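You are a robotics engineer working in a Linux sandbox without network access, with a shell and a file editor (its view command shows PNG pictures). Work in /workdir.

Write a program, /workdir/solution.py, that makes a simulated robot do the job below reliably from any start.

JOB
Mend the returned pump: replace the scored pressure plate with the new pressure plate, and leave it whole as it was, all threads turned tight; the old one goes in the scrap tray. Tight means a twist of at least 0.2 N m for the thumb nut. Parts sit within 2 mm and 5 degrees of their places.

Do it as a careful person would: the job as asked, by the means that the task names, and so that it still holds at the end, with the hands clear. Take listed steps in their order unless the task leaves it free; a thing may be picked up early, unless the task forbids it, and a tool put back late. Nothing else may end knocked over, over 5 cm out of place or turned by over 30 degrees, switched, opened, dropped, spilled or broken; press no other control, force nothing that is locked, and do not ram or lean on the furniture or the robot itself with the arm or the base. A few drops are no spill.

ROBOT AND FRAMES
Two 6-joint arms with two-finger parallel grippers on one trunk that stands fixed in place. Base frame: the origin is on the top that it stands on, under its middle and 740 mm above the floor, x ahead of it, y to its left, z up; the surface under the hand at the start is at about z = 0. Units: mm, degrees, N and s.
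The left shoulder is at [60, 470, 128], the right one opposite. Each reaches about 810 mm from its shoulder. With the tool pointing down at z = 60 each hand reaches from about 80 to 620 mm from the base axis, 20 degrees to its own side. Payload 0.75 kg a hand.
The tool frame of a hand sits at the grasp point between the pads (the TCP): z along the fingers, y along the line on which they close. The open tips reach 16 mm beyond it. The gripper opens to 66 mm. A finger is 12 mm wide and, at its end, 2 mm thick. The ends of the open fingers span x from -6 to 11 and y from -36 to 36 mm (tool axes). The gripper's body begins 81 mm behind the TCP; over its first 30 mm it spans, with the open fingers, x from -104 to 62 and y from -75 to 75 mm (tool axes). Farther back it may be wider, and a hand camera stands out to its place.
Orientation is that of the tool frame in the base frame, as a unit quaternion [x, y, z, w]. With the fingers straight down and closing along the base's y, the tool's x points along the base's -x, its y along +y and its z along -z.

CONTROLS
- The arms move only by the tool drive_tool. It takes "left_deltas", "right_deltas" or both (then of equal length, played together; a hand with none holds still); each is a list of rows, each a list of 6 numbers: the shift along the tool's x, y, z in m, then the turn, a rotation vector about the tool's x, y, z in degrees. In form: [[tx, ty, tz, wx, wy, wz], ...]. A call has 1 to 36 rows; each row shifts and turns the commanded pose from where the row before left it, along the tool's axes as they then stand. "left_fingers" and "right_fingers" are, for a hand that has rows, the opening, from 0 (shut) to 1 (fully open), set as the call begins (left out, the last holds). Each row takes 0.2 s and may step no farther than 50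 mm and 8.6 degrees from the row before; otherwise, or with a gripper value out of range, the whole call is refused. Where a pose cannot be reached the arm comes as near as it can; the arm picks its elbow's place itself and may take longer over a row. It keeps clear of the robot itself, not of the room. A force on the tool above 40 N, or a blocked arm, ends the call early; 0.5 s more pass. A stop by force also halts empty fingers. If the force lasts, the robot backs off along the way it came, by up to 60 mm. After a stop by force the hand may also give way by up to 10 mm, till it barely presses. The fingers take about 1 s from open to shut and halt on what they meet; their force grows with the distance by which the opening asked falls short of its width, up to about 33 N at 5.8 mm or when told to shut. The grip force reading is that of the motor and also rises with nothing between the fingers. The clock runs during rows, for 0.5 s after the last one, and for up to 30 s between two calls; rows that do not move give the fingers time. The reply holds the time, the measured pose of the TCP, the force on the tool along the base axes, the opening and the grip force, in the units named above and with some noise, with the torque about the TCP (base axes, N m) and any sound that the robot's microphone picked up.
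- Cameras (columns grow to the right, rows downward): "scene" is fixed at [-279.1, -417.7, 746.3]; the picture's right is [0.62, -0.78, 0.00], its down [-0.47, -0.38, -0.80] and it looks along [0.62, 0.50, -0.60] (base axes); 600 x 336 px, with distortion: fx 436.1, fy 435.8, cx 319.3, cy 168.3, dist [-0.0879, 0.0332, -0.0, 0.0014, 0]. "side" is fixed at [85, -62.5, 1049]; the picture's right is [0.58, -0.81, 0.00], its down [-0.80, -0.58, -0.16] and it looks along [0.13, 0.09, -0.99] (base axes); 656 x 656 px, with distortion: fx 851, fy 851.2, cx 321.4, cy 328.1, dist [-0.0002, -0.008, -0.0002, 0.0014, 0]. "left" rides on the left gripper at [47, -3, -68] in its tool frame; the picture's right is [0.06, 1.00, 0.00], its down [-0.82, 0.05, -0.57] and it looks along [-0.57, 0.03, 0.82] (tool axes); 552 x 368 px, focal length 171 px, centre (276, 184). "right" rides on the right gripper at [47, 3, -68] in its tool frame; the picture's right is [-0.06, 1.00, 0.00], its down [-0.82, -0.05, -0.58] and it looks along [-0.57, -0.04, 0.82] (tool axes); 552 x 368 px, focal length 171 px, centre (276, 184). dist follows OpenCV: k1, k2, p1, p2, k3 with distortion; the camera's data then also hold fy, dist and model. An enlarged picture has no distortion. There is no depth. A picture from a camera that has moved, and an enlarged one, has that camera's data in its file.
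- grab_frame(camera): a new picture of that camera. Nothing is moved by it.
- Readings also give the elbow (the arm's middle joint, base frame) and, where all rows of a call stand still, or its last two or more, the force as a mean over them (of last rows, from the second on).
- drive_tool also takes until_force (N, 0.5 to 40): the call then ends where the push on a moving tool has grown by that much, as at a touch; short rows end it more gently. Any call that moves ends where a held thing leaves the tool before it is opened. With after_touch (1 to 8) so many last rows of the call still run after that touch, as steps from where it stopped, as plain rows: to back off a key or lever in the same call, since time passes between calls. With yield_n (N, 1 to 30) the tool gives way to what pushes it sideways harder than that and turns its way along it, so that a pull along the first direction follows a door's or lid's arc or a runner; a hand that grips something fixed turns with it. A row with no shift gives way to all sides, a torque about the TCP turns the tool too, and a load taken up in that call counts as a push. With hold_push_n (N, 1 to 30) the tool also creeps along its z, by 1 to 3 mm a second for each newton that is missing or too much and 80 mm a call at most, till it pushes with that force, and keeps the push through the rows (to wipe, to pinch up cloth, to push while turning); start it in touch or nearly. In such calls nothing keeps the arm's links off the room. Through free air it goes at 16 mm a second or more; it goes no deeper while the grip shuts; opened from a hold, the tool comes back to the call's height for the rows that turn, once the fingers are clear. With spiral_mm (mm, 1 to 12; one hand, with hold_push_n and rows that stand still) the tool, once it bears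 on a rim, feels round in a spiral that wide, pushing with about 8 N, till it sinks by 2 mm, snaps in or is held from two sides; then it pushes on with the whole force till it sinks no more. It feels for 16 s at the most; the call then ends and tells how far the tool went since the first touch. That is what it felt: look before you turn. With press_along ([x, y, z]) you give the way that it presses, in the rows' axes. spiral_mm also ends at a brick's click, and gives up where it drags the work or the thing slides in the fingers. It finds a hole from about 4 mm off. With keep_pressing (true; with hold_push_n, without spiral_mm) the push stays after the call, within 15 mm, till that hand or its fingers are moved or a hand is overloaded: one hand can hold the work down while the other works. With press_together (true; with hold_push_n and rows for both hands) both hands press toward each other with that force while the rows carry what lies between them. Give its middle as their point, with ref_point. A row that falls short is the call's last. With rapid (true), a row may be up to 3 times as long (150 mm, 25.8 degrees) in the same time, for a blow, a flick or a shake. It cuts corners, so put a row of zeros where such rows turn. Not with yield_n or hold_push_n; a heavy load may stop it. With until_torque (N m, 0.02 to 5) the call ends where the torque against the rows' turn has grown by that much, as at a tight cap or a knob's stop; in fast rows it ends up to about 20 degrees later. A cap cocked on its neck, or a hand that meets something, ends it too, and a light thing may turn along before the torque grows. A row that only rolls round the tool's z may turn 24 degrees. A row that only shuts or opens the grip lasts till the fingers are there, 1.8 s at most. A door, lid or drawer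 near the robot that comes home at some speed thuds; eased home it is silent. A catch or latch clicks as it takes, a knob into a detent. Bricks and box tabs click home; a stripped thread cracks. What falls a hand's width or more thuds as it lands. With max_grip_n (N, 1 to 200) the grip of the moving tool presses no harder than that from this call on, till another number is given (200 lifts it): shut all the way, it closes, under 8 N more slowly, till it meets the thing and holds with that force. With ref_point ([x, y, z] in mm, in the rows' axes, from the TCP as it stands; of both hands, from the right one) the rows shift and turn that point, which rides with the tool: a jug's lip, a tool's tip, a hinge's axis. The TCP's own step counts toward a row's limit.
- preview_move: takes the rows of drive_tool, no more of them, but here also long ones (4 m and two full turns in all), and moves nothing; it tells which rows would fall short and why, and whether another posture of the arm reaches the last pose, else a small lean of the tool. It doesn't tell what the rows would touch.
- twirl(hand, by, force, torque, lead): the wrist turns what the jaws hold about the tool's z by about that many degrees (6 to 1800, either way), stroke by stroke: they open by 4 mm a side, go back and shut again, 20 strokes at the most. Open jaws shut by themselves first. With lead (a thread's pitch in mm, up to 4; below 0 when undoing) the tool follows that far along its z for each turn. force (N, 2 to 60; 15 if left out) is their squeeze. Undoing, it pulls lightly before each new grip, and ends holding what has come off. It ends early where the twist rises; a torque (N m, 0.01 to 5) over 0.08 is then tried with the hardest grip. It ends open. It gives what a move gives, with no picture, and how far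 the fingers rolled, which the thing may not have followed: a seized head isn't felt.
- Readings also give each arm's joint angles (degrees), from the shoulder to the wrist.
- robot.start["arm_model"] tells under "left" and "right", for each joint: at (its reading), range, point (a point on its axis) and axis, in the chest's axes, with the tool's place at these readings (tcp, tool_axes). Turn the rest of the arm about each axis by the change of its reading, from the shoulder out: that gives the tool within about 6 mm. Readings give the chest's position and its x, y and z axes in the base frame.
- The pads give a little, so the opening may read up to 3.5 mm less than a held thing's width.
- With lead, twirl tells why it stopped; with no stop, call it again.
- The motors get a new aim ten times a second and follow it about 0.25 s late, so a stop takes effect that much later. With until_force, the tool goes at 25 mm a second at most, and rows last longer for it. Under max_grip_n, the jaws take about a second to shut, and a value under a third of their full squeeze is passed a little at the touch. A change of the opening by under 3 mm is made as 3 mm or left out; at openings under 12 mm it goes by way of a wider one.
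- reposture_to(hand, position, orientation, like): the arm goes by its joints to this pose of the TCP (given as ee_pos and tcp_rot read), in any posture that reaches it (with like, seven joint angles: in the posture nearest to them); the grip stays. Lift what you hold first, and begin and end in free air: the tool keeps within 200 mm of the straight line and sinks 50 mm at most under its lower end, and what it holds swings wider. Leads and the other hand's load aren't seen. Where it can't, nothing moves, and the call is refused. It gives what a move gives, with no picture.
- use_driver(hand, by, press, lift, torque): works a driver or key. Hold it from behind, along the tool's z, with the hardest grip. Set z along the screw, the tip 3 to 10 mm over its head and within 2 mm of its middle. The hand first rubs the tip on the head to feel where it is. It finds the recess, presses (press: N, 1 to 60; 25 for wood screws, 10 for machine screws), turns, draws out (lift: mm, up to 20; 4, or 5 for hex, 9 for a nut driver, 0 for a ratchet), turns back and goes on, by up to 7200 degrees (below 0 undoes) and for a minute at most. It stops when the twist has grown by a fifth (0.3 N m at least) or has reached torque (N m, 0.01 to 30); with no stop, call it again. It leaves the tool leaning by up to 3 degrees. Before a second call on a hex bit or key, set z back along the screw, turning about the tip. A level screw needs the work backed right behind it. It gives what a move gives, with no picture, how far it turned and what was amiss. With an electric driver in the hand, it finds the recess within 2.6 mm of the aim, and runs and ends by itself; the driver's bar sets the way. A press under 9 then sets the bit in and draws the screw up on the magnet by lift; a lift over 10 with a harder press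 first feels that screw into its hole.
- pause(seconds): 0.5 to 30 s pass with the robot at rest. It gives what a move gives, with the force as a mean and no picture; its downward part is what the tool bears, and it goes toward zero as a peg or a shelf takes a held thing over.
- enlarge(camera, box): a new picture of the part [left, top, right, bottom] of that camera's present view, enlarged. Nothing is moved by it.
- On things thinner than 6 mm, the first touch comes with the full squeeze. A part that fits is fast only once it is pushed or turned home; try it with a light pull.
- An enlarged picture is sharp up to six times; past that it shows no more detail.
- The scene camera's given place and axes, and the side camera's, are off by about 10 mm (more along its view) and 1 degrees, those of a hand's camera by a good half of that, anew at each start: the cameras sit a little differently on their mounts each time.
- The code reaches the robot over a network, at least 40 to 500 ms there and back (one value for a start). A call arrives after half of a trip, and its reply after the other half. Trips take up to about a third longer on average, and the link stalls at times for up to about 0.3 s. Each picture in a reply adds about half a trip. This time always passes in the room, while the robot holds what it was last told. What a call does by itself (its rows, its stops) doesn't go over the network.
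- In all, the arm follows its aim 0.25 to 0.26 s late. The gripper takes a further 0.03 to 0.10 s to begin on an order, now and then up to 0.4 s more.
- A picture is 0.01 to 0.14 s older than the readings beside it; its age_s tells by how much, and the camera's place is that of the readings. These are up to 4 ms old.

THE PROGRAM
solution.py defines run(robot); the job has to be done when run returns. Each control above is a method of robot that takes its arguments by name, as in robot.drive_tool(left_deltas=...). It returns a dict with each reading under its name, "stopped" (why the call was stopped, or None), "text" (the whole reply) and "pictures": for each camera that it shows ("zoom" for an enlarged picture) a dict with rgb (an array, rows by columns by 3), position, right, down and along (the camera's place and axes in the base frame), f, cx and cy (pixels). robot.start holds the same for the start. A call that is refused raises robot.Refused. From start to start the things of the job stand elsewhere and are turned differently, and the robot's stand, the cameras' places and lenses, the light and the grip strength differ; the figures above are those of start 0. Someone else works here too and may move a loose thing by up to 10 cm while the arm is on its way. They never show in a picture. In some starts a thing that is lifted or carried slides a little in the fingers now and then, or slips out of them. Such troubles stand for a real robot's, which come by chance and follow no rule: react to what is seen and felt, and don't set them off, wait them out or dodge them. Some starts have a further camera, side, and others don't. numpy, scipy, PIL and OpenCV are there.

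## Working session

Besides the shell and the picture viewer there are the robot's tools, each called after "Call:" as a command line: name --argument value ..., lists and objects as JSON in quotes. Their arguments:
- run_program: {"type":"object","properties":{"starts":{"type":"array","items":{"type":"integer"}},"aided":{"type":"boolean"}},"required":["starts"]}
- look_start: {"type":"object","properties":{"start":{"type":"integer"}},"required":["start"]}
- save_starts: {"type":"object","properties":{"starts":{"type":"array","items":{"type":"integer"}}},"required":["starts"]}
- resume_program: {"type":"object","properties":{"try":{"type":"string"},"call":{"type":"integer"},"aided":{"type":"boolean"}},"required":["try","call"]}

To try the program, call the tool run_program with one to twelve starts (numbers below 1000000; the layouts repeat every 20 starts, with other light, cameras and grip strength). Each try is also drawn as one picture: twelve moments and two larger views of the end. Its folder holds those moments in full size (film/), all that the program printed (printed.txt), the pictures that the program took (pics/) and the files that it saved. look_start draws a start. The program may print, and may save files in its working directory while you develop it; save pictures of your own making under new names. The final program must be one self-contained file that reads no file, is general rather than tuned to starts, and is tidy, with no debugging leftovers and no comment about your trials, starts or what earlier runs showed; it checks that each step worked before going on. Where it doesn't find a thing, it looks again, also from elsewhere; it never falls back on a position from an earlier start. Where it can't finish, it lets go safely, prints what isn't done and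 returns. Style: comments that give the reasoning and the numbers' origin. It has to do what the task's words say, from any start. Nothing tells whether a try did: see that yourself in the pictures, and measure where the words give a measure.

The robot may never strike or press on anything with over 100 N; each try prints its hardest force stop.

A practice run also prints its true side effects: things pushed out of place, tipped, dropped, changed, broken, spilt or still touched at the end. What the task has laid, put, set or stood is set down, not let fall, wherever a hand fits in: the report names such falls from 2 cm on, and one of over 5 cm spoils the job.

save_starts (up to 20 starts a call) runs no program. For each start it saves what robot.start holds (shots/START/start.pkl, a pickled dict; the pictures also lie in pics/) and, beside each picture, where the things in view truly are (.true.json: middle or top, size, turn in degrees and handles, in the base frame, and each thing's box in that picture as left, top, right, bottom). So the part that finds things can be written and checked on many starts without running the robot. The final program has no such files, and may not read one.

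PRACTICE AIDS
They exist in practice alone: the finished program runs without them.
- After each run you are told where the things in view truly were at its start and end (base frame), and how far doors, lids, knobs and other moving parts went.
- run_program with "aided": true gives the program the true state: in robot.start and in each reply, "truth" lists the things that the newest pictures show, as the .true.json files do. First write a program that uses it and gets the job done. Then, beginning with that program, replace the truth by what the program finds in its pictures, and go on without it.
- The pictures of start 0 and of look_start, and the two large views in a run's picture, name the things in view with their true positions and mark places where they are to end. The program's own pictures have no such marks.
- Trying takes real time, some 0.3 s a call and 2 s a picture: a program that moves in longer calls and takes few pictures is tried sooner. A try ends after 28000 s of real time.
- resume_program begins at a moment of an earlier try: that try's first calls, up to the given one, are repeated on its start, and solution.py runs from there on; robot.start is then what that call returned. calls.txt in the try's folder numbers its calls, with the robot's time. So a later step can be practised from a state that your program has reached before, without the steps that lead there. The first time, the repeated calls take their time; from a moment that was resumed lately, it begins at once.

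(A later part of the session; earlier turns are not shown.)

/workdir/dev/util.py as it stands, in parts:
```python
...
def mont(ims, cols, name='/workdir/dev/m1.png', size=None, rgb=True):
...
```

```bash
cd /workdir && cat src/d_arm.py src/x_explore.py src/z_dev.py
```

```text
# ---------------------------------------------------------------- the arms

JOINTS = [0, 1, 3, 4, 5, 6]     # the third of the seven readings is no joint on this arm
FULL_OPENING = 66.0


class Arm:
    """One arm with its hand camera.

    The motors' readings miss the true pose by millimetres and degrees, so all poses
    here are in a world frame tied to the pump: each sight of the pump refines a model
    of joint offsets that turns readings into such poses.
    """

    def __init__(self, robot, side):
        self.robot, self.side = robot, side
        model = robot.start["arm_model"][side]
        chest = frame(nearest_rotation(robot.start["chest axes"]), robot.start["chest position"])
        self.zero = np.array(model["at"])[JOINTS]
        self.limits = np.array(model["range"])[JOINTS]
        self.points = apply(chest, np.array(model["point"])[JOINTS])
        axes = np.array(model["axis"])[JOINTS] @ chest[:3, :3].T
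        self.axes = axes / norm(axes, axis=1, keepdims=True)
        self.tool = chest @ frame(nearest_rotation(model["tool_axes"]), model["tcp"])
        # The last joint rolls the tool about its own z: make that exact.
        self.points[5] = self.tool[:3, 3]
        self.axes[5] = self.tool[:3, 2] * np.sign(self.axes[5] @ self.tool[:3, 2])
        self.lens = robot.start["pictures"][side]
        self.mount = inv(self.tool) @ camera_of(self.lens)
        self.errors = np.zeros(10)      # six joint offsets, then shift and yaw of the stand
        self.rest = np.eye(4)           # what the model left unexplained at the last sight
        self.sightings = []
        self.read(robot.start)
        self.restart()

    # -- kinematics

    def chain(self, joints):
        """The tool's pose for joint angles, and its change per degree of each joint."""
        pose, points, axes = np.eye(4), [], []
        for point, axis, angle in zip(self.points, self.axes, joints - self.zero):
            points.append(apply(pose, point))
            axes.append(pose[:3, :3] @ axis)
            turn = cv2.Rodrigues(axis * np.radians(angle))[0]
            pose = pose @ frame(turn, point - turn @ point)
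        pose = pose @ self.tool
        return pose, np.c_[np.radians(np.cross(axes, pose[:3, 3] - points)), axes].T

    def stand(self, errors):
        middle = at(250, 50)    # turning about the work area keeps yaw and shift apart
        return middle @ at(*errors[6:]) @ inv(middle)

    def pose_at(self, joints):
        return self.rest @ self.stand(self.errors) @ self.chain(joints + self.errors[:6])[0]

    @property
    def pose(self):
        return self.pose_at(self.joints)

    def solve(self, goal, start=None):
        """The joint angles for a pose, or None if it is out of reach."""
        goal = inv(self.rest @ self.stand(self.errors)) @ goal
        joints = (self.joints if start is None else start) + self.errors[:6]
        for _ in range(30):
            pose, rates = self.chain(joints)
            miss = gap(pose, goal)
            if norm(miss) < 0.01:
                joints = wrap(joints - self.errors[:6])
                inside = (joints > self.limits[:, 0] + 4) & (joints < self.limits[:, 1] - 4)
                return joints if inside.all() else None
            step = np.linalg.solve(rates.T @ rates + 1e-4 * np.eye(6), rates.T @ miss)
            joints = joints + step * min(1, 20 / abs(step).max())
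        return None

    def learn(self, pose):
        """Take in that the tool was seen to be at this pose."""
        self.sightings.append((self.joints, pose))
        kept = []
        for joints, seen in self.sightings[::-1]:
            if all(abs(joints - other).max() > 3 for other, _ in kept):
                kept.append((joints, seen))
        self.sightings = kept[:16][::-1]
        spread = np.array([0.6, 0.6, 0.9, 2.5, 2.5, 3, 12, 12, 1.5, 3])   # the wrist joints err most

        def misfit(errors):
            stand = self.stand(errors)
            return np.concatenate([gap(stand @ self.chain(joints + errors[:6])[0], seen) / ([0.3] * 3 + [0.2] * 3)
                                   for joints, seen in self.sightings] + [errors / spread])

        self.errors = least_squares(misfit, self.errors, loss="soft_l1", f_scale=2, max_nfev=8).x
        self.rest = np.eye(4)
        self.rest = at(*gap(self.pose, pose)[:3])

    # -- readings

    def read(self, reply):
        self.reply = reply
        self.opening = reply[self.side + "_gripper_width"]
        self.force = np.array(reply.get(self.side + "_mean force", reply[self.side + "_wrist_force"]))
        # The angles come in steps of 0.1 degree, nearly 1 mm; the TCP's position is finer.
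        joints = np.array(reply[self.side + "_joint angles"])[JOINTS]
        pose, rates = self.chain(joints)
        miss = np.array(reply[self.side + "_ee_pos"]) - pose[:3, 3]
        self.joints = joints + rates[:3].T @ np.linalg.solve(rates[:3] @ rates[:3].T + 0.5 * np.eye(3), miss)

    def restart(self):
        """After a stop the controller aims about where the arm is, with the slack unknown."""
        self.aim = self.joints.copy()
        self.way = np.zeros(6)          # the way each joint was last driven
        self.sag = np.zeros(6)          # aim less reading, in the middle of the slack

    def slack(self, joints):
        """How far each joint trails its aim, from sweeps to and fro; the shoulder's friction grows with its load."""
        return np.array([0.12, np.clip(0.56 + 0.007 * joints[1], 0.35, 0.9), 0.27, 0.05, 0.1, 0.18])

    # -- moving

    def play(self, path, **options):
        """Drive through joint angles, a row each, leading every joint by its slack."""
        for first in range(0, len(path), 36):
            before = last = self.joints
            rows, aimed = [], self.chain(self.aim)[0]
            for joints in path[first:first + 36]:
                moves = abs(joints - last) > 0.02
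                self.way = np.where(moves, np.sign(joints - last), self.way)
                last = np.where(moves, joints, last)
                self.aim = np.where(moves, joints + self.sag + self.way * self.slack(joints), self.aim)
                pose = self.chain(self.aim)[0]
                rows.append((vector(inv(aimed) @ pose) / [1000, 1000, 1000, 1, 1, 1]).round(7).tolist())
                aimed = pose
            self.read(self.robot.drive_tool(**{self.side + "_deltas": rows}, **options))
            if self.reply["stopped"]:
                self.restart()
                return self.reply["stopped"]
            trail = self.aim - self.joints - self.way * self.slack(self.joints)
            self.sag = np.where(last != before, trail, self.sag)
        return None

    def go(self, goal, pace=20.0, straight=True, **options):
        """Move to a pose at up to pace mm a row, on a line or else joint by joint."""
        end = self.solve(goal)
        if end is None:
            raise Trouble("a place is out of the %s arm's reach" % self.side)
        start, way = self.pose, gap(self.pose, goal)
        turn = norm(way[3:]) if straight else abs(end - self.joints)[[0, 3, 5]].sum()
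        count = int(max(norm(way[:3]) / pace, turn / 7) * 1.5) + 1
        shares = np.linspace(0, 1, count + 1)[1:]
        path = []
        for share in shares * shares * (3 - 2 * shares):
            joints = self.joints + share * (end - self.joints)
            if straight:
                turned = motion(np.r_[0, 0, 0, share * way[3:]])[:3, :3] @ start[:3, :3]
                exact = self.solve(frame(turned, start[:3, 3] + share * way[:3]), joints)
                joints = joints if exact is None else exact
            path.append(joints)
        return self.play(path + [end] * (count > 2), **options)

    def nudge(self, goal, point, **options):
        """One small step toward a pose, exact above all for the level place of a point of the tool.

        A big joint that has to turn round lands least surely, so the wrist takes over where it can.
        """
        here = self.pose @ at(*point)
        rates = np.array([gap(here, self.pose_at(self.joints + 0.1 * e) @ at(*point)) / 0.1 for e in np.eye(6)]).T
        weight = 1 / np.array([0.15, 0.15, 0.6, 0.3, 0.3, 0.25])
        rates, miss = rates * weight[:, None], gap(here, goal @ at(*point)) * weight
        choices = []
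        for used in itertools.product((0, 1), (0, 1), (0, 1), (1,), (1,), (0, 1)):
            step = np.linalg.lstsq(rates * used, miss, rcond=None)[0] * used
            bother = np.where(step * self.way > 0, 0.3, 1.0) * [2, 4, 3, 0, 0, 0.7] @ used
            choices.append((step, -np.sum((rates @ step - miss) ** 2) - bother))
        return self.play([self.joints + best_of(choices)[0]], **options)

    def settle(self, goal, within=0.4, point=(0, 0, TIP), height=1.0):
        """Nudge until a point of the tool is that near its place; tells whether it got there."""
        for _ in range(12):
            miss = gap(self.pose @ at(*point), goal @ at(*point))
            if norm(miss[:2]) < within and abs(miss[2]) < height and norm(miss[3:]) < 0.4 + within:
                return True
            if self.nudge(goal, point):
                break
        return False

    def fingers(self, opening, **options):
        self.play([self.joints], **{self.side + "_fingers": min(1.0, opening / FULL_OPENING)}, **options)

    # -- looking

    def look(self, points=None, most=4.0):
        """A picture from the hand, enlarged up to most times round some points of the world."""
        camera = self.pose @ self.mount
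        view = View(enlarged(self.robot, self.side, self.lens, camera, points, most), camera)
        for side in (1, -1):
            view.cover(apply(self.pose, finger_hull(self.opening, side)))
        return view

    def find_camera(self):
        """Find how the camera sits on its mount from the fingers' outline at two openings."""
        sights = []
        tips = [(x, y, z) for x, z in ((20, TIP), (-15, -5)) for y in (-45, 45)]
        for opening, points in ((24, None), (FULL_OPENING, tips), (FULL_OPENING, None)):
            if abs(self.opening - opening) > 1:
                self.fingers(opening)
            picture = enlarged(self.robot, self.side, self.lens, self.mount, points, 3)
            sights.append((View(picture, self.mount), finger_edges(self.opening)))
        guesses = [slide(*sights[-1], at(*(depth * self.mount[:3, 2])), 32) for depth in range(-20, 21, 2)]
        guesses.sort(key=lambda guess: -guess[1])
        tool, share = best_of([fit(sights, guess, [5, 5, 5, 0.6, 0.6, 0.6], reaches=(8, 5, 3, 2, 1.5))
                               for guess, _ in guesses[:4]])
        if share > 0.6:
            self.mount = inv(tool) @ self.mount
        return share > 0.6


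def enlarged(robot, name, lens, camera, points, most):
    """Have a camera enlarge the box round some points (or give all it sees), without distortion."""
    size = np.array(lens["rgb"].shape[1::-1])
    low, high = np.zeros(2), size
    if points is not None:
        local = apply(inv(camera), points)
        pixels = local[:, :2] / np.maximum(local[:, 2:], 10) * lens["f"] + [lens["cx"], lens["cy"]]
        low, high = np.clip(pixels.min(0), 0, size), np.clip(pixels.max(0), 0, size)
    # Keep the picture's own shape exactly, so that the pixels stay square.
    unit = size // np.gcd(*size)
    span = np.minimum(np.ceil(max(((high - low) / unit).max(), size[0] / unit[0] / most)) * unit, size)
    corner = np.clip(np.round((low + high - span) / 2), 0, size - span)
    box = [int(value) for value in np.r_[corner, corner + span]]
    return robot.enlarge(camera=name, box=box)["pictures"]["zoom"]


def run(robot):
    tr={t['name']:t for t in robot.start['truth']}
    P=at(*tr['pump cover']['centre'][:2])
    a,b=Arm(robot,'left'),Arm(robot,'right')
    b.go(at(280,-400,280)@DOWN,straight=False)
    a.go(P@at(0,0,230)@DOWN,straight=False)
    dlog(a.find_camera(),a.mount[:3,3])
    nuts=[NUT.shifted(0,s*52,107.2) for s in (1,-1)]
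    S=BODY+COVER.shifted(z=66)+nuts[0]+nuts[1]
    box=apply(P,[(x,y,z) for x,y0,z in ((-55,92,0),(55,92,0),(-45,70,125),(45,70,125)) for y in (y0,-y0)])
    v=a.look(box,2)
    c=P@at(z=110)
    G=sorted([slide(v,S,c@motion([0,0,dz,rx,ry,rz])@inv(c)@P,70) for dz in (0,) for rx in (-3,0,3) for ry in (-3,0,3) for rz in (-4,0,4)],key=lambda g:-g[1])
    seen,sh=best_of([fit([(v,S)],g,[10,10,10,3,3,3],reaches=(8,5,3,2,1.5),pivot=c) for g,_ in G[:8]])
    dlog('lock',sh,vector(inv(P)@seen)); a.learn(P@inv(seen)@a.pose)
    def track(S,others=()):
        v=a.look(box); seen,sh=fit([(v,S)],P,[2,2,2,1,1,1],others,pivot=a.pose); t=P@inv(seen)@a.pose
        dlog('track %.2f'%sh,gap(a.pose,t))
        if sh>.5: a.learn(t)
    a.go(P@at(0,0,170)@DOWN); track(S); dlog(a.errors)
    def near(r=30,z=8): return apply(a.pose,[(x,y,z) for x in (-r,r) for y in (-r,r)])
    def tru(): dlog([(t['name'],t['centre'],t['yaw'],t['tilt'],t['foot_top_z']) for t in robot.truth if 'centre' in t and t['name'][:4] not in ('leaf','scra','low ')])
    def roll(to,fingers,wait=2):
        n=int(abs(to-a.joints[5])/23)+1
        a.play([a.joints]*wait+[np.r_[a.joints[:5],q] for q in np.linspace(a.joints[5],to,n+1)[1:]],left_fingers=fingers/66)
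    spots=[at(P[0,3]+10,P[1,3]+190),at(P[0,3]-50,P[1,3]+190)]
    C=BODY+COVER.shifted(z=66)
    for k,s in enumerate((1,-1)):
        a.fingers(34)
        g=P@at(0,52*s,107.2+3+TIP,-90)@DOWN
        a.go(at(z=60)@g,straight=False); a.go(at(z=22)@g); track(C,[(n,P) for n in nuts]); a.settle(at(z=20)@g,1); a.go(g,5); a.settle(g)
        roll(-165,34,0)
        for i in range(14):
            g=P@at(0,52*s,107.2+3+TIP+i*1.15,yaw_of(a.pose@DOWN))@DOWN
            a.settle(g,.6)
            roll(165,0); dlog('stroke',i,a.opening,a.reply['left_grip_force'],gap(g,a.pose)[:3],a.force,a.reply['left_moment'])
            if i>=6:
                z0=a.pose[2,3]; a.go(at(z=8)@a.pose,4); dlog('pull',a.pose[2,3]-z0,a.force); a.look(near()); tru()
                if a.pose[2,3]-z0>5: break
                a.sag=sag0
            sag0=a.sag.copy()
            if i==0: a.look(near()); tru()
            roll(-165,34)
        a.go(at(z=40)@a.pose); g=spots[k]@at(z=3+TIP)@DOWN
        a.go(at(z=150)@g,straight=False); a.go(at(z=8)@g); a.look(near()); a.settle(at(z=6)@g,1); a.look(); tru(); dlog(a.pose[:3,3])
        for j in range(3): a.go(at(z=-4)@a.pose,4); dlog(a.pose[:3,3],a.force)
        a.fingers(40); a.go(at(z=40)@g); a.look(near(30,48)); a.go(at(z=160)@g); tru()
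    g=P@at(0,0,107.2+3+TIP,0)@DOWN
    a.fingers(56); a.go(at(z=60)@g,straight=False); a.go(at(z=25)@g); track(C); a.settle(at(z=22)@g,1); a.go(g,5); a.settle(g); track(C); a.fingers(0); dlog(a.opening); track(C)
    for z in (15,30,45,60,80):
        a.go(at(z=z)@g,5); dlog(gap(g,a.pose),a.force); a.look(box); tru()
    g=at(P[0,3]-110,P[1,3]+110,41.2+3+TIP,0)@DOWN
    a.go(at(z=150)@g,straight=False); a.go(at(z=8)@g); a.look(); a.settle(at(z=6)@g,1)
    for j in range(3): a.go(at(z=-4)@a.pose,4); dlog(a.pose[:3,3],a.force)
    a.fingers(66); a.go(at(z=60)@g); a.look(near(80,70)); a.go(at(z=130)@g); tru()
    inner=apply(P,[(x,y,z) for x in (-35,35) for y in (-35,35) for z in (66,100)])
    for g in (at(0,0,150),at(0,0,150,-90),at(-30,0,140)@motion([0,0,0,0,-25,0])):
        a.go(P@g@DOWN); a.look(box); a.look(inner)
    dlog(robot.truth)


# ================= development only
import pickle as _pk, time as _time, traceback as _tb
np.set_printoptions(precision=2, suppress=True, linewidth=200)
_LOG = []
_N = [0, 0.0]
def dlog(*a):
    if _LOG: print('[%d %.0f]' % tuple(_N), *a, file=_LOG[0], flush=True)
class _Proxy:
    def __init__(s, r): s._r = r; s.start = r.start; s.Refused = r.Refused; s.calls = []; s.truth = r.start.get('truth')
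    def __getattr__(s, n):
        f = getattr(s._r, n)
        def g(**k):
            try: r = f(**k)
            except Exception as e:
                dlog('REFUSED', n, e); raise
            _N[0] += 1; _N[1] = r.get('t', _N[1])
            for p in r['pictures'].values(): p['n'] = _N[0]
            if r.get('truth'): s.truth = r['truth']
            s.calls.append((n, k, {a: b for a, b in r.items() if a != 'pictures'}))
            extra = [l for l in r['text'].split('\n') if not l.startswith(('t:', 'left_', 'right_', 'chest', 'left joints', 'right joints', 'taken')) and 'of its own' not in l]
            if extra or r['stopped']: dlog('  >>', n, {a: b for a, b in k.items() if 'deltas' not in a}, r['stopped'], extra)
            return r
        return g
_run, _vinit = run, View.__init__
_VIEWS = {}
def _vi(s, picture, camera=None):
    _vinit(s, picture, camera); s.n = picture.get('n', 0)
View.__init__ = _vi
_look = Arm.look
def _lk(s, *a, **k):
    v = _look(s, *a, **k); _VIEWS[v.n] = dict(camera=v.camera.copy(), pose=s.pose, opening=s.opening, joints=s.joints, mount=s.mount); return v
Arm.look = _lk
_settle = Arm.settle
def _st(s, goal, within=0.4, point=(0, 0, TIP), **k):
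    n = _N[0]; e0 = gap(s.pose @ at(*point), goal @ at(*point)); r = _settle(s, goal, within, point, **k)
    dlog('  settle', r, _N[0] - n, e0[:3], '->', gap(s.pose @ at(*point), goal @ at(*point))); return r
Arm.settle = _st
def run(robot):
    _LOG.append(open('log.txt', 'w')); p = _Proxy(robot); t = _time.time()
    try: _run(p)
    except BaseException:
        dlog(_tb.format_exc()); print(_tb.format_exc()[-600:])
    finally:
        _pk.dump(dict(calls=p.calls, views=_VIEWS), open('calls.pkl', 'wb')); dlog('real', _time.time() - t)
```

```bash
cd /workdir && cut -c1-230 runs/008_start1/log.txt | head -120
```

```text
[7 12] True [ 48.69  -3.9  -74.73]
[8 12] lock 0.7772553017740915 [18.68 13.87 -4.08  3.61 -3.32 -2.46]
[10 16] track 0.16 [-0.15 -0.57  1.24  0.41  0.26 -0.73]
[10 16] [ 0.13 -0.55  0.01  0.92  0.28  0.58 -0.15  0.08  0.02  0.65]
[14 25] track 0.39 [-0.9   0.4   5.03 -0.34  0.67  2.4 ]
[20 33]   settle True 6 [-0.31 -1.18 -3.88] -> [ 0.11  0.35  0.01  0.79  0.07 -0.04]
[30 46]   settle True 9 [0.14 1.28 1.02] -> [ 0.15  0.11 -0.75  0.26  0.52  0.21]
[34 52]   settle True 3 [ 0.65  0.34 -0.06] -> [-0.02 -0.37 -0.98  0.62  0.08 -0.08]
[35 56] stroke 0 24.6 33.2 [0.99 1.06 1.86] [-1.   0.  -0.5] [0.15, -0.59, -0.05]
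[36 56] [('new pressure plate', [144.0, -186.0, 15.0], -94.0, 0, [0.0, 30.0]), ('pump cover', [315.0, 50.0, 97.0], -90.0, 0, [66.0, 127.0]), ('thumb nut', [315.0, 102.0, 116.0], -124.0, 0, [108.0, 124.0]), ('thumb nut', [315.0, -2
[41 66]   settle True 4 [-0.43 -0.73 -1.43] -> [ 0.26  0.26 -0.11 -0.28  0.17 -0.19]
[42 71] stroke 1 24.6 32.4 [ 1.28  0.88 -0.71] [-0.4  3.   3.2] [0.21, -0.38, -0.01]
[45 78]   settle True 2 [-0.11  1.35  1.93] -> [-0.33  0.32 -0.99 -0.39 -0.17  0.42]
[46 83] stroke 2 24.6 33.3 [1.37 0.67 0.79] [-2.   3.8  0.6] [0.07, -0.46, -0.02]
[50 91]   settle True 3 [-1.51  1.22 -0.86] -> [-0.   -0.3  -0.14  0.58  0.09  0.2 ]
[51 95] stroke 3 24.6 33.3 [0.77 1.58 0.7 ] [ 2.  -2.4 -0.2] [0.22, -0.45, -0.02]
[57 106]   settle True 5 [-0.29 -1.36 -0.25] -> [ 0.04  0.32 -0.5  -0.06 -0.39 -0.2 ]
[58 111] stroke 4 24.6 32.9 [ 1.26  1.55 -0.4 ] [-0.9  1.7  0. ] [0.15, -0.54, -0.02]
[63 120]   settle True 4 [0.95 0.27 1.63] -> [ 0.13 -0.34  0.04 -0.26 -0.66 -0.03]
[64 124] stroke 5 24.6 32.6 [1.34 1.29 0.93] [-2.4  2.8  2.5] [0.09, -0.5, -0.06]
[68 133]   settle True 3 [-0.19 -1.13  0.51] -> [ 0.01  0.58  0.78 -0.17 -0.62  0.05]
[69 137] stroke 6 24.4 33.3 [ 1.45  1.56 -0.48] [0.1 0.3 0.3] [-0.08, -0.02, 0.06]
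[70 139] pull 6.099051190292272 [ 0.4 -1.2 -3.5]
[71 139] [('new pressure plate', [144.0, -186.0, 15.0], -94.0, 0, [0.0, 30.0]), ('pump cover', [315.0, 50.0, 97.0], -90.0, 0, [66.0, 127.0]), ('thumb nut', [314.0, 102.0, 129.0], 56.0, 6, [120.0, 139.0]), ('thumb nut', [315.0, -2.
[81 160]   settle True 6 [-0.58 -0.02 -3.76] -> [ 0.36 -0.4   0.15  0.2   0.37  0.04]
[82 160] [('new pressure plate', [144.0, -186.0, 15.0], -94.0, 0, [0.0, 30.0]), ('pump cover', [315.0, 50.0, 97.0], -90.0, 0, [66.0, 127.0]), ('thumb nut', [328.0, 238.0, 14.0], -54.0, 2, [6.0, 23.0]), ('thumb nut', [315.0, -2.0, 
[82 160] [324.53 240.45  24.84]
[83 162] [324.49 239.36  21.14] [1.5 0.2 0.7]
[84 164] [324.52 238.87  19.25] [-1.6  1.2 13.6]
[85 165] [324.93 238.68  18.75] [-4.9  3.7 20.3]
[89 172] [('new pressure plate', [144.0, -186.0, 15.0], -94.0, 0, [0.0, 30.0]), ('pump cover', [315.0, 50.0, 97.0], -90.0, 0, [66.0, 127.0]), ('thumb nut', [329.0, 236.0, 8.0], -54.0, 0, [0.0, 16.0]), ('thumb nut', [315.0, -2.0, 1
[93 180] track 0.34 [-2.79 -1.14 -1.    1.42  0.07  0.25]
[98 187]   settle True 5 [ 0.38  0.82 -1.01] -> [ 0.6  -0.68  1.   -0.24  0.32 -0.11]
[107 199]   settle True 8 [-0.52  2.23 -5.26] -> [ 0.11 -0.11  0.55 -0.26 -0.35  0.17]
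[110 203]   settle True 2 [-1.28  1.45 -0.85] -> [ 0.33  0.49 -0.46 -0.25 -0.47  0.12]
[111 208] stroke 0 25.1 33.4 [1.38 1.25 0.64] [-1.8  5.   0.3] [-0.01, -0.58, -0.04]
[112 208] [('new pressure plate', [144.0, -186.0, 15.0], -94.0, 0, [0.0, 30.0]), ('pump cover', [315.0, 50.0, 97.0], -90.0, 0, [66.0, 127.0]), ('thumb nut', [329.0, 236.0, 8.0], -54.0, 0, [0.0, 16.0]), ('thumb nut', [315.0, -2.0, 
[115 215]   settle True 2 [-0.01 -1.54  2.4 ] -> [-0.33  0.38 -0.22 -0.25 -0.58  0.4 ]
[116 220] stroke 1 25.1 33.1 [1.49 0.16 1.11] [-0.4  1.1 -0.3] [0.1, -0.37, -0.05]
[124 233]   settle True 7 [-0.97  2.34 -1.19] -> [-0.11  0.44  0.79  0.36  0.46 -0.11]
[125 237] stroke 2 24.6 33.2 [1.27 0.88 0.8 ] [ 3.6 -4.7  0.6] [0.03, -0.55, -0.05]
[128 244]   settle True 2 [ 0.71 -0.28  0.04] -> [ 0.38 -0.39 -0.35  0.33  0.54  0.4 ]
[129 249] stroke 3 24.4 32.8 [0.86 1.   1.63] [-1.3  2.5 -0.5] [0.04, -0.49, -0.06]
[133 257]   settle True 3 [-0.36 -1.16  0.91] -> [ 0.32  0.11  0.27 -0.02  0.01 -0.03]
[134 261] stroke 4 24.6 33.0 [ 1.36  0.99 -0.38] [-1.2  1.3  6.3] [0.24, -0.42, -0.03]
[147 280]   settle False 12 [-0.3   0.59  2.42] -> [-0.17 -0.77  0.15  0.08  0.39 -0.09]
[148 285] stroke 5 24.4 33.1 [1.04 1.24 3.83] [ 1.5 -3.3 -1.6] [0.13, -0.35, -0.01]
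[150 290]   settle True 1 [-0.8   0.29 -3.4 ] -> [-0.06  0.15 -0.71  0.22  0.35  0.19]
[151 295] stroke 6 24.4 32.9 [1.46 1.21 0.61] [-2.1  3.1  1.8] [-0.08, -0.08, -0.01]
[152 297] pull 6.601187411898678 [-3.8  7.7 -1.7]
[153 297] [('new pressure plate', [144.0, -186.0, 15.0], -94.0, 0, [0.0, 30.0]), ('pump cover', [315.0, 50.0, 97.0], -90.0, 0, [66.0, 127.0]), ('thumb nut', [329.0, 236.0, 8.0], -54.0, 0, [0.0, 16.0]), ('thumb nut', [315.0, -2.0, 
[162 316]   settle True 5 [-1.2  -0.82 -3.64] -> [-0.31  0.03  0.73  0.01 -0.27 -0.05]
[163 316] [('new pressure plate', [144.0, -186.0, 15.0], -94.0, 0, [0.0, 30.0]), ('pump cover', [315.0, 50.0, 97.0], -90.0, 0, [66.0, 127.0]), ('thumb nut', [329.0, 236.0, 8.0], -54.0, 0, [0.0, 16.0]), ('thumb nut', [266.0, 237.0,
[163 316] [265.38 239.97  24.27]
[164 318] [265.02 239.78  19.75] [0.  0.2 2.9]
[165 320] [265.12 239.69  19.65] [-4.3  3.3 18.3]
[166 321] [265.46 239.49  18.33] [-4.4  6.2 23.3]
[170 328] [('new pressure plate', [144.0, -186.0, 15.0], -94.0, 0, [0.0, 30.0]), ('pump cover', [315.0, 50.0, 97.0], -90.0, 0, [66.0, 127.0]), ('thumb nut', [329.0, 236.0, 8.0], -54.0, 0, [0.0, 16.0]), ('thumb nut', [266.0, 236.0,
[174 336] track 0.28 [-1.45 -2.66 -0.35  0.91 -0.72  0.31]
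[176 339]   settle True 2 [-1.26  0.27 -5.1 ] -> [-0.06 -0.41  0.51  0.19  0.03  0.23]
[187 353]   settle True 10 [ 1.34  0.41 -1.3 ] -> [-0.1  -0.38  0.7  -0.66 -0.26  0.14]
[188 353] track 0.47 [-0.88 -1.2   0.5  -0.99  1.75  1.67]
[189 355] 39.6
[190 355] track 0.44 [-1.08 -0.83  0.32 -0.36  1.41  1.21]
[191 358] [ 0.32  1.05  7.21  1.01  0.59 -0.22] [ 0.6 -0.6 -6.8]
[192 358] [('new pressure plate', [144.0, -186.0, 15.0], -94.0, 0, [0.0, 30.0]), ('pump cover', [315.0, 49.0, 105.0], -90.0, 0, [75.0, 136.0]), ('thumb nut', [329.0, 236.0, 8.0], -54.0, 0, [0.0, 16.0]), ('thumb nut', [266.0, 236.0
[193 362] [ 0.    1.31 28.09  0.26  0.13 -0.04] [ 0.9 -0.9 -7. ]
[194 362] [('new pressure plate', [144.0, -186.0, 15.0], -94.0, 0, [0.0, 30.0]), ('pump cover', [315.0, 50.0, 126.0], -90.0, 1, [94.0, 158.0]), ('thumb nut', [329.0, 236.0, 8.0], -54.0, 0, [0.0, 16.0]), ('thumb nut', [266.0, 236.0
[195 365] [ 0.32  1.15 44.9   0.07  0.14  0.23] [ 0.6  3.1 -8.7]
[196 365] [('new pressure plate', [144.0, -186.0, 15.0], -94.0, 0, [0.0, 30.0]), ('pump cover', [315.0, 50.0, 143.0], -90.0, 1, [111.0, 175.0]), ('thumb nut', [329.0, 236.0, 8.0], -54.0, 0, [0.0, 16.0]), ('thumb nut', [266.0, 236.
[197 368] [-1.52 -1.92 60.5  -0.46 -0.3  -0.38] [-1.9  4.8 -6.7]
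[198 368] [('new pressure plate', [144.0, -186.0, 15.0], -94.0, 0, [0.0, 30.0]), ('pump cover', [314.0, 46.0, 158.0], -91.0, 2, [126.0, 191.0]), ('thumb nut', [329.0, 236.0, 8.0], -54.0, 0, [0.0, 16.0]), ('thumb nut', [266.0, 236.
[199 371] [-0.34  0.78 83.19 -0.33 -0.21  0.  ] [-3.6  6.3 -7.4]
[200 371] [('new pressure plate', [144.0, -186.0, 15.0], -94.0, 0, [0.0, 30.0]), ('pump cover', [315.0, 49.0, 181.0], -90.0, 2, [148.0, 213.0]), ('thumb nut', [329.0, 236.0, 8.0], -54.0, 0, [0.0, 16.0]), ('thumb nut', [266.0, 236.
[204 380]   settle True 1 [-1.69  0.23 -1.86] -> [ 0.22  0.36 -0.55  0.01  0.13 -0.4 ]
[205 381] [204.68 159.41  62.75] [ 0.4  0.2 -3.1]
[206 383] [204.5  159.4   59.26] [-0.1 -0.8  3.4]
[207 384] [204.91 159.2   58.74] [-1.6  3.8 13.9]
[211 391] [('new pressure plate', [144.0, -186.0, 15.0], -94.0, 0, [0.0, 30.0]), ('pump cover', [203.0, 159.0, 31.0], -88.0, 0, [0.0, 61.0]), ('thumb nut', [329.0, 236.0, 8.0], -54.0, 0, [0.0, 16.0]), ('thumb nut', [266.0, 236.0, 
[220 408] [{'name': 'new pressure plate', 'centre': [144.0, -186.0, 15.0], 'size': [57.0, 57.0, 30.0], 'yaw': -94.0, 'tilt': 0, 'foot_top_z': [0.0, 30.0]}, {'name': 'plate spring', 'centre': [315.0, 50.0, 82.0], 'size': [34.0, 34.
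[220 408] real 473.8968675136566
```

```bash
cd /workdir && grep -n -B4 -A4 ">>" runs/008_start17/log.txt | cut -c1-300 | head -60; ls runs/008_start2/pics | grep png | tr '\n' ' '
```

```text
58-[151 264] [265.21 239.55  25.07]
59-[152 265] [265.02 240.15  21.07] [-0.6 -0.8  1.8]
60-[153 266] [265.02 239.74  19.36] [-2.4  1.8 11.1]
61-[154 267] [265.32 239.73  18.41] [-4.3  5.2 22.6]
62:[155 268]   >> drive_tool {'left_fingers': 0.6060606060606061} stopped in row 1 (left hand): the force on the tool passed its limit at 40 N (the readings are from after the stop); the commanded pose is now the measured one ['stops so far: 1, the hardest at 40 N', 'stopped in row 1 (left hand): th
63:[156 269]   >> drive_tool {} None ['stops so far: 1, the hardest at 40 N']
64:[158 272]   >> drive_tool {} None ['stops so far: 1, the hardest at 40 N']
65-[158 272] [('new pressure plate', [192.0, -94.0, 15.0], -104.0, 0, [0.0, 30.0]), ('pump cover', [315.0, 50.0, 97.0], -90.0, 0, [66.0, 127.0]), ('thumb nut', [326.0, 240.0, 8.0], -61.0, 0, [0.0, 16.0]), ('thumb nut', [265.0, 239.0, 8.0], -90.0, 0, [0.0, 16.0])]
66:[159 273]   >> drive_tool {'left_fingers': 0.8484848484848485} None ['stops so far: 1, the hardest at 40 N']
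67:[160 277]   >> drive_tool {} None ['stops so far: 1, the hardest at 40 N']
68:[161 279]   >> drive_tool {} None ['stops so far: 1, the hardest at 40 N']
69-[162 279] track 0.79 [-0.12 -0.15 -0.34  0.02 -0.16  0.02]
70:[163 280]   >> drive_tool {} None ['stops so far: 1, the hardest at 40 N']
71-[163 280]   settle True 1 [ 0.28  0.45 -1.97] -> [ 0.2   0.35  0.36 -0.03  0.12 -0.01]
72:[164 282]   >> drive_tool {} None ['stops so far: 1, the hardest at 40 N']
73:[165 283]   >> drive_tool {} None ['stops so far: 1, the hardest at 40 N']
74:[166 283]   >> drive_tool {} None ['stops so far: 1, the hardest at 40 N']
75:[167 284]   >> drive_tool {} None ['stops so far: 1, the hardest at 40 N']
76-[167 284]   settle True 3 [-0.73 -0.49 -0.51] -> [-0.31  0.05 -0.95  0.21 -0.04  0.09]
77-[168 284] track 0.77 [ 0.16 -0.03  0.03 -0.03 -0.12  0.06]
78:[169 286]   >> drive_tool {'left_fingers': 0.0} None ['stops so far: 1, the hardest at 40 N']
79-[169 286] 39.3
80-[170 286] track 0.78 [-0.01  0.16  0.02 -0.03 -0.13  0.04]
81:[171 288]   >> drive_tool {} None ['stops so far: 1, the hardest at 40 N']
82-[171 288] [ 0.16  0.27 11.14  0.01  0.4  -0.  ] [ 0.2  0.1 -8. ]
83-[172 288] [('new pressure plate', [192.0, -94.0, 15.0], -104.0, 0, [0.0, 30.0]), ('pump cover', [314.0, 50.0, 107.0], -90.0, 0, [76.0, 138.0]), ('thumb nut', [326.0, 240.0, 8.0], -61.0, 0, [0.0, 16.0]), ('thumb nut', [265.0, 239.0, 8.0], -90.0, 0, [0.0, 16.0])]
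84:[173 290]   >> drive_tool {} None ['stops so far: 1, the hardest at 40 N']
85-[173 290] [-0.39  0.09 25.3   0.5   0.14 -0.09] [ 1.3 -1.3 -7.6]
86-[174 290] [('new pressure plate', [192.0, -94.0, 15.0], -104.0, 0, [0.0, 30.0]), ('pump cover', [314.0, 50.0, 121.0], -90.0, 1, [89.0, 153.0]), ('thumb nut', [326.0, 240.0, 8.0], -61.0, 0, [0.0, 16.0]), ('thumb nut', [265.0, 239.0, 8.0], -90.0, 0, [0.0, 16.0])]
87:[175 292]   >> drive_tool {} None ['stops so far: 1, the hardest at 40 N']
88-[175 292] [-0.01  0.05 46.21  0.25  0.42  0.28] [ 1.4 -1.6 -7. ]
89-[176 292] [('new pressure plate', [192.0, -94.0, 15.0], -104.0, 0, [0.0, 30.0]), ('pump cover', [315.0, 50.0, 142.0], -90.0, 1, [111.0, 173.0]), ('thumb nut', [326.0, 240.0, 8.0], -61.0, 0, [0.0, 16.0]), ('thumb nut', [265.0, 239.0, 8.0], -90.0, 0, [0.0, 16.0])]
90:[177 294]   >> drive_tool {} None ['stops so far: 1, the hardest at 40 N']
91-[177 294] [-1.25 -0.53 58.9  -0.22  0.01 -0.12] [ 0.6 -0.2 -6.6]
92-[178 294] [('new pressure plate', [192.0, -94.0, 15.0], -104.0, 0, [0.0, 30.0]), ('pump cover', [314.0, 49.0, 155.0], -90.0, 1, [124.0, 186.0]), ('thumb nut', [326.0, 240.0, 8.0], -61.0, 0, [0.0, 16.0]), ('thumb nut', [265.0, 239.0, 8.0], -90.0, 0, [0.0, 16.0])]
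93:[179 296]   >> drive_tool {} None ['stops so far: 1, the hardest at 40 N']
94-[179 296] [ 0.03  0.24 82.8  -0.19 -0.07 -0.28] [-4.5  7.1 -8.1]
95-[180 296] [('new pressure plate', [192.0, -94.0, 15.0], -104.0, 0, [0.0, 30.0]), ('pump cover', [315.0, 50.0, 178.0], -90.0, 1, [147.0, 210.0]), ('thumb nut', [326.0, 240.0, 8.0], -61.0, 0, [0.0, 16.0]), ('thumb nut', [265.0, 239.0, 8.0], -90.0, 0, [0.0, 16.0])]
96:[181 300]   >> drive_tool {} None ['stops so far: 1, the hardest at 40 N']
97:[182 303]   >> drive_tool {} None ['stops so far: 1, the hardest at 40 N']
98:[184 304]   >> drive_tool {} None ['stops so far: 1, the hardest at 40 N']
99-[184 304]   settle True 1 [-2.84  0.   -5.49] -> [-0.37  0.03  0.21  0.26 -0.37  0.23]
100:[185 305]   >> drive_tool {} None ['stops so far: 1, the hardest at 40 N']
101-[185 305] [205.18 160.54  62.08] [ 1.8 -0.7 -2.4]
102:[186 306]   >> drive_tool {} None ['stops so far: 1, the hardest at 40 N']
103-[186 306] [205.7  160.13  61.  ] [-1.7  2.2 12.5]
104:[187 307]   >> drive_tool {} None ['stops so far: 1, the hardest at 40 N']
105-[187 307] [206.39 158.54  60.58] [-2.7  3.9 18.1]
106:[188 309]   >> drive_tool {'left_fingers': 1.0} None ['stops so far: 1, the hardest at 40 N']
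107:[189 311]   >> drive_tool {} None ['stops so far: 1, the hardest at 40 N']
108:[191 313]   >> drive_tool {} None ['stops so far: 1, the hardest at 40 N']
109-[191 313] [('new pressure plate', [192.0, -94.0, 15.0], -104.0, 0, [0.0, 30.0]), ('pump cover', [205.0, 158.0, 31.0], -90.0, 0, [0.0, 61.0]), ('thumb nut', [326.0, 240.0, 8.0], -61.0, 0, [0.0, 16.0]), ('thumb nut', [265.0, 239.0, 8.0], -90.0, 0, [0.0, 16.0])]
110:[192 316]   >> drive_tool {} None ['stops so far: 1, the hardest at 40 N']
111:[195 322]   >> drive_tool {} None ['stops so far: 1, the hardest at 40 N']
112:[198 327]   >> drive_tool {} None ['stops so far: 1, the hardest at 40 N']
113-[200 327] [{'name': 'new pressure plate', 'centre': [192.0, -94.0, 15.0], 'size': [57.0, 57.0, 30.0], 'yaw': -104.0, 'tilt': 0, 'foot_top_z': [0.0, 30.0]}, {'name': 'plate spring', 'centre': [315.0, 50.0, 82.0], 'size': [34.0, 34.0, 14.0], 'yaw': -90.0, 'tilt': 0, 'foot_top_z': [75.0, 89.0]}, {'
114-[200 327] real 399.5453724861145
000_left.png 000_right.png 000_scene.png 000_side.png 005_zoom.png 008_zoom.png 009_zoom.png 010_zoom.png 012_zoom.png 017_zoom.png 030_zoom.png 059_zoom.png 064_zoom.png 066_zoom.png 073_zoom.png 080_zoom.png 099_zoom.png 130_zoom.png 135_zoom.png 137_zoom.png 143_zoom.png 149_zoom.png 153_zoom.png 156_zoom.png 158_zoom.png 160_zoom.png 162_zoom.png 164_zoom.png 166_zoom.png 170_zoom.png 177_zoom.png 181_zoom.png 182_zoom.png 184_zoom.png 185_zoom.png 187_zoom.png 188_zoom.png 
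```

```bash
cd /workdir/dev && cat util.py && cat vis0.py && python3 -c "
from util import *
import cv2
ims=[cv2.imread('../runs/008_start2/pics/%03d_zoom.png'%n) for n in (181,182,184,185,187,188)]
print([i.shape for i in ims])
"
```

```text
import cv2, numpy as np, pickle, json, glob
np.set_printoptions(precision=3, suppress=True, linewidth=200)
def mont(ims, cols, name='/workdir/dev/m1.png', size=None, rgb=True):
    ims=[i['rgb'] if isinstance(i,dict) else i for i in ims]
    if size is None: size=(ims[0].shape[1],ims[0].shape[0])
    ims=[cv2.resize(i,size,interpolation=cv2.INTER_AREA) if (i.shape[1],i.shape[0])!=tuple(size) else i for i in ims]
    ims=[np.dstack([i]*3) if i.ndim==2 else i for i in ims]
    while len(ims)%cols: ims.append(np.zeros_like(ims[0]))
    M=np.vstack([np.hstack(ims[i:i+cols]) for i in range(0,len(ims),cols)])
    cv2.imwrite(name,M[...,::-1] if rgb else M)
"""offline measuring tools"""
from util import *
from scipy.spatial.transform import Rotation as Rot
from scipy.optimize import least_squares
def T(R=None,p=(0,0,0)):
    M=np.eye(4); M[:3,3]=p
    if R is not None: M[:3,:3]=R
    return M
inv=np.linalg.inv
def ap(M,P): return np.asarray(P)@M[:3,:3].T+M[:3,3]
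def twist(x): return T(Rot.from_rotvec(np.radians(x[3:6])).as_matrix(),x[:3])
def untw(M): return np.r_[M[:3,3],np.degrees(Rot.from_matrix(M[:3,:3]).as_rotvec())]
def camT(p):
    R=np.array([p['right'],p['down'],p['along']]).T
    u,_,v=np.linalg.svd(R); return T(u@v,p['position'])
def toolT(r,h): return T(Rot.from_quat(r[h+'_tcp_rot']).as_matrix(),r[h+'_ee_pos'])
def proj(p,P): return P[...,:2]/P[...,2:]*p['f']+[p['cx']-.5,p['cy']-.5]
def loadpic(f):
    p=json.load(open(f.replace('.png','.json'))); p={k:(np.array(v) if isinstance(v,list) else v) for k,v in p.items()}
    p['rgb']=cv2.imread(f)[...,::-1].copy(); return p
def circ(x,y,r,z,n=48,a0=0,a1=360):
    a=np.radians(a0+(np.arange(n)+.5)/n*(a1-a0))
    return np.c_[x+r*np.cos(a),y+r*np.sin(a),np.full(n,z),-np.sin(a),np.cos(a),np.zeros(n)]
def line(a,b,n=12):
    a,b=np.array(a,float),np.array(b,float); t=(np.arange(n)+.5)/n
    return np.c_[a+t[:,None]*(b-a),np.tile((b-a)/np.linalg.norm(b-a),(n,1))]
def sil(x,y,r,z0,z1,eye,n=8):
    d=eye[:2]-[x,y]; D=np.hypot(*d); a=np.arctan2(d[1],d[0]); b=np.arccos(min(r/D,.999))
    return np.vstack([line([x+r*np.cos(a+s*b),y+r*np.sin(a+s*b),z0],[x+r*np.cos(a+s*b),y+r*np.sin(a+s*b),z1],n) for s in (1,-1)])
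def hidden(P,eye,solids,eps=.25):
    d=eye-P; out=np.zeros(len(P),bool); dz=np.where(abs(d[:,2])<1e-6,1e-6,d[:,2])
    for x,y,r,z0,z1,*b in solids:
        ta,tb=(z0+eps-P[:,2])/dz,(z1-eps-P[:,2])/dz
        t0,t1=np.maximum(np.minimum(ta,tb),0),np.minimum(np.maximum(ta,tb),1)
        o=P[:,:2]-[x,y]; t=np.clip(-(o*d[:,:2]).sum(1)/((d[:,:2]**2).sum(1)+1e-9),t0,t1)
        dist=lambda t:np.linalg.norm(o+t[:,None]*d[:,:2],axis=1)
        h=(t1>t0)&(dist(t)<r-eps)
        if b: h&=np.maximum(dist(t0),dist(t1))>b[0]+eps
        out|=h
    return out
def edges(p,uv,n,L,sig=.8,thr=2.5):
    k=('s',sig)
    if k not in p: p[k]=cv2.GaussianBlur(p['rgb'].astype(np.float32),(0,0),sig)
    s=np.arange(-L-1,L+1.01,.5); t=np.c_[-n[:,1],n[:,0]]; pr=0
    for o in (-1.5,0,1.5):
        X=(uv[:,None]+s[None,:,None]*n[:,None]+o*t[:,None]).astype(np.float32)
        pr=pr+cv2.remap(p[k],X[...,0],X[...,1],cv2.INTER_CUBIC,borderMode=cv2.BORDER_REPLICATE)/3
    g=np.linalg.norm(pr[:,2:]-pr[:,:-2],axis=2); s=s[1:-1]
    a,b,c=g[:,:-2],g[:,1:-1],g[:,2:]; pk=(b>a)&(b>=c)&(b>thr)
    off=s[1:-1]+.5*.5*(a-c)/np.minimum(a-2*b+c,-1e-6)
    w=np.where(pk,np.sqrt(b)*np.exp(-.5*(np.clip(off,-99,99)/(L*.5))**2),0); j=w.argmax(1); i=np.arange(len(uv))
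    return np.where(w[i,j]>0,off[i,j],np.nan),b[i,j]
def normals(p,M,E):
    P=ap(M,E[:,:3]); uv=proj(p,P); t=proj(p,ap(M,E[:,:3]+.01*E[:,3:6]))-uv; t/=np.linalg.norm(t,axis=1)[:,None]+1e-12
    return uv,np.c_[t[:,1],-t[:,0]],P
def draw(p,uv,col=(255,0,0),im=None,s=2):
    if im is None: im=cv2.resize(p['rgb'],None,fx=s,fy=s,interpolation=cv2.INTER_CUBIC)
    for u in uv:
        if np.all(np.abs(u)<3000): cv2.circle(im,tuple(np.round(((u+.5)*s-.5)*16).astype(int).tolist()),14,col,-1,cv2.LINE_AA,4)
    return im
def darkmask(p):
    if 'dm' not in p:
        g=p['rgb'].max(2); m=(g<100)&(g.astype(int)-p['rgb'].min(2)<16)
        m=cv2.morphologyEx(m.astype(np.uint8),cv2.MORPH_OPEN,np.ones((5,5)))
        n,l,st,_=cv2.connectedComponentsWithStats(m); m=np.isin(l,[i for i in range(1,n) if st[i,4]>6000])
        if p['position'][2]>600: m[:]=0
        m[:max(0,int(p['cy']-55*p['f']/171.4))]=0
        p['dm']=cv2.dilate(m.astype(np.uint8),np.ones((11,11)))
    return p['dm']
def usable(p,uv,P,mask=True):
    H,W=p['rgb'].shape[:2]; ok=(P[:,2]>5)&(uv[:,0]>3)&(uv[:,0]<W-4)&(uv[:,1]>3)&(uv[:,1]<H-4)
    if mask:
        i=np.clip(np.nan_to_num(uv),0,[W-1,H-1]).astype(int); ok&=darkmask(p)[i[:,1],i[:,0]]==0
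    return ok
def coarse(p,M,model,d,R=60,mask=True,rolls=(-6,-3,0,3,6),scales=(.9,.95,1,1.05,1.1)):
    im=cv2.GaussianBlur(p['rgb'].astype(np.float32),(0,0),1.5); gx=cv2.Sobel(im,-1,1,0)/8; gy=cv2.Sobel(im,-1,0,1)/8
    maps=[]
    for k in range(8):
        a=k*np.pi/8; g=np.linalg.norm(gx*np.cos(a)+gy*np.sin(a),axis=2); o=np.linalg.norm(-gx*np.sin(a)+gy*np.cos(a),axis=2)
        maps.append(np.pad((g*g-o*o)/(g*g+o*o+16),R))
    E,sol=model(d,inv(M)[:3,3]); E=E[~hidden(E[:,:3],inv(M)[:3,3],sol)]; best=(-1,)
    c=ap(M,E[:,:3]).mean(0); ray=c/np.linalg.norm(c)
    for ro in rolls:
        for sc in scales:
            M2=T(Rot.from_rotvec(ray*np.radians(ro)).as_matrix(),c*(sc-1))@M
            uv,n,P=normals(p,M2,E); ok=usable(p,uv,P,False); S=0
            for u,nn in zip(np.round(uv[ok]).astype(int),n[ok]):
                S=S+maps[int(round(np.arctan2(nn[1],nn[0])/np.pi*8))%8][u[1]:u[1]+2*R+1,u[0]:u[0]+2*R+1]
            j=np.unravel_index(S.argmax(),S.shape)
            if S[j]>best[0]: best=(S[j],M2,np.array([j[1]-R,j[0]-R]),E[ok],uv[ok])
    _,M2,sh,E,uv=best
    x=least_squares(lambda x:np.r_[(proj(p,ap(twist(x)@M2,E[:,:3]))-uv-sh).ravel(),x[:3]*.5],np.zeros(6)).x
    return twist(x)@M2
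def bundle(pics,Ms,model,d,free,Ls=(4,3,2,2),mask=True,verbose=True):
    d=dict(d); Ms=list(Ms)
    for L in Ls:
        obs=[]
        for p,M in zip(pics,Ms):
            eye=inv(M)[:3,3]; E,sol=model(d,eye); uv,n,P=normals(p,M,E); ok=usable(p,uv,P,mask)&~hidden(E[:,:3],eye,sol)
            i=np.nonzero(ok)[0]; off,s=edges(p,uv[i],n[i],L); g=~np.isnan(off); i=i[g]
            obs.append((i,uv[i]+off[g,None]*n[i],n[i],np.sqrt(s[g]/(s[g]+10)),eye))
        def res1(k,x,dd):
            i,q,n,w,eye=obs[k]; E,_=model(dd,eye)
            return w*((proj(pics[k],ap(Ms[k]@twist(x),E[i,:3]))-q)*n).sum(1)
        for it in range(4):
            nf=len(free); N=nf+6*len(pics); H=np.eye(N)*1e-3; b=np.zeros(N); rs=[]
            for k in range(len(pics)):
                r=res1(k,np.zeros(6),d); rs.append(r)
                J=np.array([(res1(k,np.zeros(6),{**d,f:d[f]+.01})-r)/.01 for f in free]+[(res1(k,e*.01,d)-r)/.01 for e in np.eye(6)]).T
                w=1/(1+(r/(.2*L))**2); idx=np.r_[np.arange(nf),nf+6*k+np.arange(6)].astype(int)
                H[np.ix_(idx,idx)]+=J.T@(J*w[:,None]); b[idx]-=J.T@(r*w)
            x=np.linalg.solve(H,b)
            for j,f in enumerate(free): d[f]+=x[j]
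            for k in range(len(pics)): Ms[k]=Ms[k]@twist(x[nf+6*k:nf+6*k+6])
    if verbose:
        sd=np.sqrt(np.diag(inv(H)))*.3
        print('med',np.array([np.median(abs(r)) for r in rs]).round(2)); print(', '.join('%s=%.2f(%.2f)'%(f,d[f],sd[j]) for j,f in enumerate(free)))
    return Ms,d
def overlay(p,M,model,d,s=2,mask=True,im=None,col=(255,0,0)):
    eye=inv(M)[:3,3]; E,sol=model(d,eye); uv,n,P=normals(p,M,E); ok=usable(p,uv,P,mask)&~hidden(E[:,:3],eye,sol)
    return draw(p,uv[ok],s=s,im=im,col=col)
[(368, 552, 3), (368, 552, 3), (368, 552, 3), (368, 552, 3), (368, 552, 3), (368, 552, 3)]
```

View /workdir/runs/008_start2/pics/182_zoom.png

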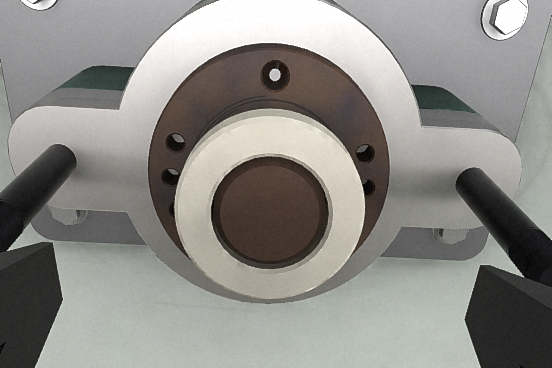

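View /workdir/runs/008_start2/pics/184_zoom.png

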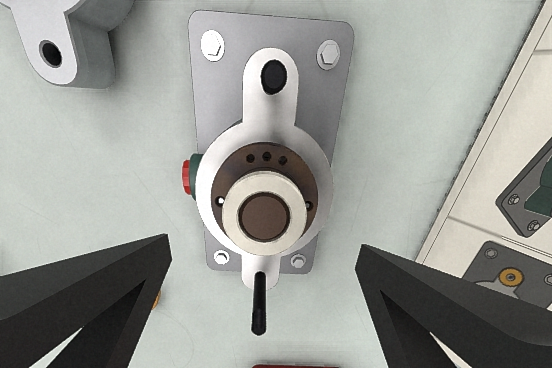

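```bash
cd /workdir/dev && python3 -c "
from util import *
import cv2
ims=[cv2.imread('../runs/008_start2/pics/%03d_zoom.png'%n) for n in (181,185,187,188)]
mont(ims,2,size=(828,552),rgb=False)
ims=[cv2.imread('../runs/008_start2/pics/%03d_zoom.png'%n) for n in (17,30,59,64,73,149,158,162,164,166,170,177)]
mont(ims,3,name='m2.png',rgb=False)
"; ls ../runs/008_start17/pics | grep png | tr '\n' ' '; ls ../runs/008_start1/pics | grep png | tr '\n' ' '
```

```text
000_left.png 000_right.png 000_scene.png 000_side.png 005_zoom.png 008_zoom.png 009_zoom.png 010_zoom.png 012_zoom.png 017_zoom.png 027_zoom.png 060_zoom.png 065_zoom.png 072_zoom.png 079_zoom.png 085_zoom.png 099_zoom.png 163_zoom.png 175_zoom.png 180_zoom.png 182_zoom.png 188_zoom.png 194_zoom.png 200_zoom.png 202_zoom.png 204_zoom.png 206_zoom.png 209_zoom.png 211_zoom.png 213_zoom.png 216_zoom.png 224_zoom.png 227_zoom.png 228_zoom.png 230_zoom.png 231_zoom.png 234_zoom.png 235_zoom.png 000_left.png 000_right.png 000_scene.png 000_side.png 005_zoom.png 007_zoom.png 008_zoom.png 010_zoom.png 012_zoom.png 018_zoom.png 045_zoom.png 092_zoom.png 097_zoom.png 105_zoom.png 112_zoom.png 118_zoom.png 139_zoom.png 186_zoom.png 191_zoom.png 197_zoom.png 204_zoom.png 209_zoom.png 224_zoom.png 226_zoom.png 228_zoom.png 231_zoom.png 233_zoom.png 235_zoom.png 237_zoom.png 240_zoom.png 248_zoom.png 251_zoom.png 252_zoom.png 254_zoom.png 256_zoom.png 258_zoom.png 259_zoom.png 
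```

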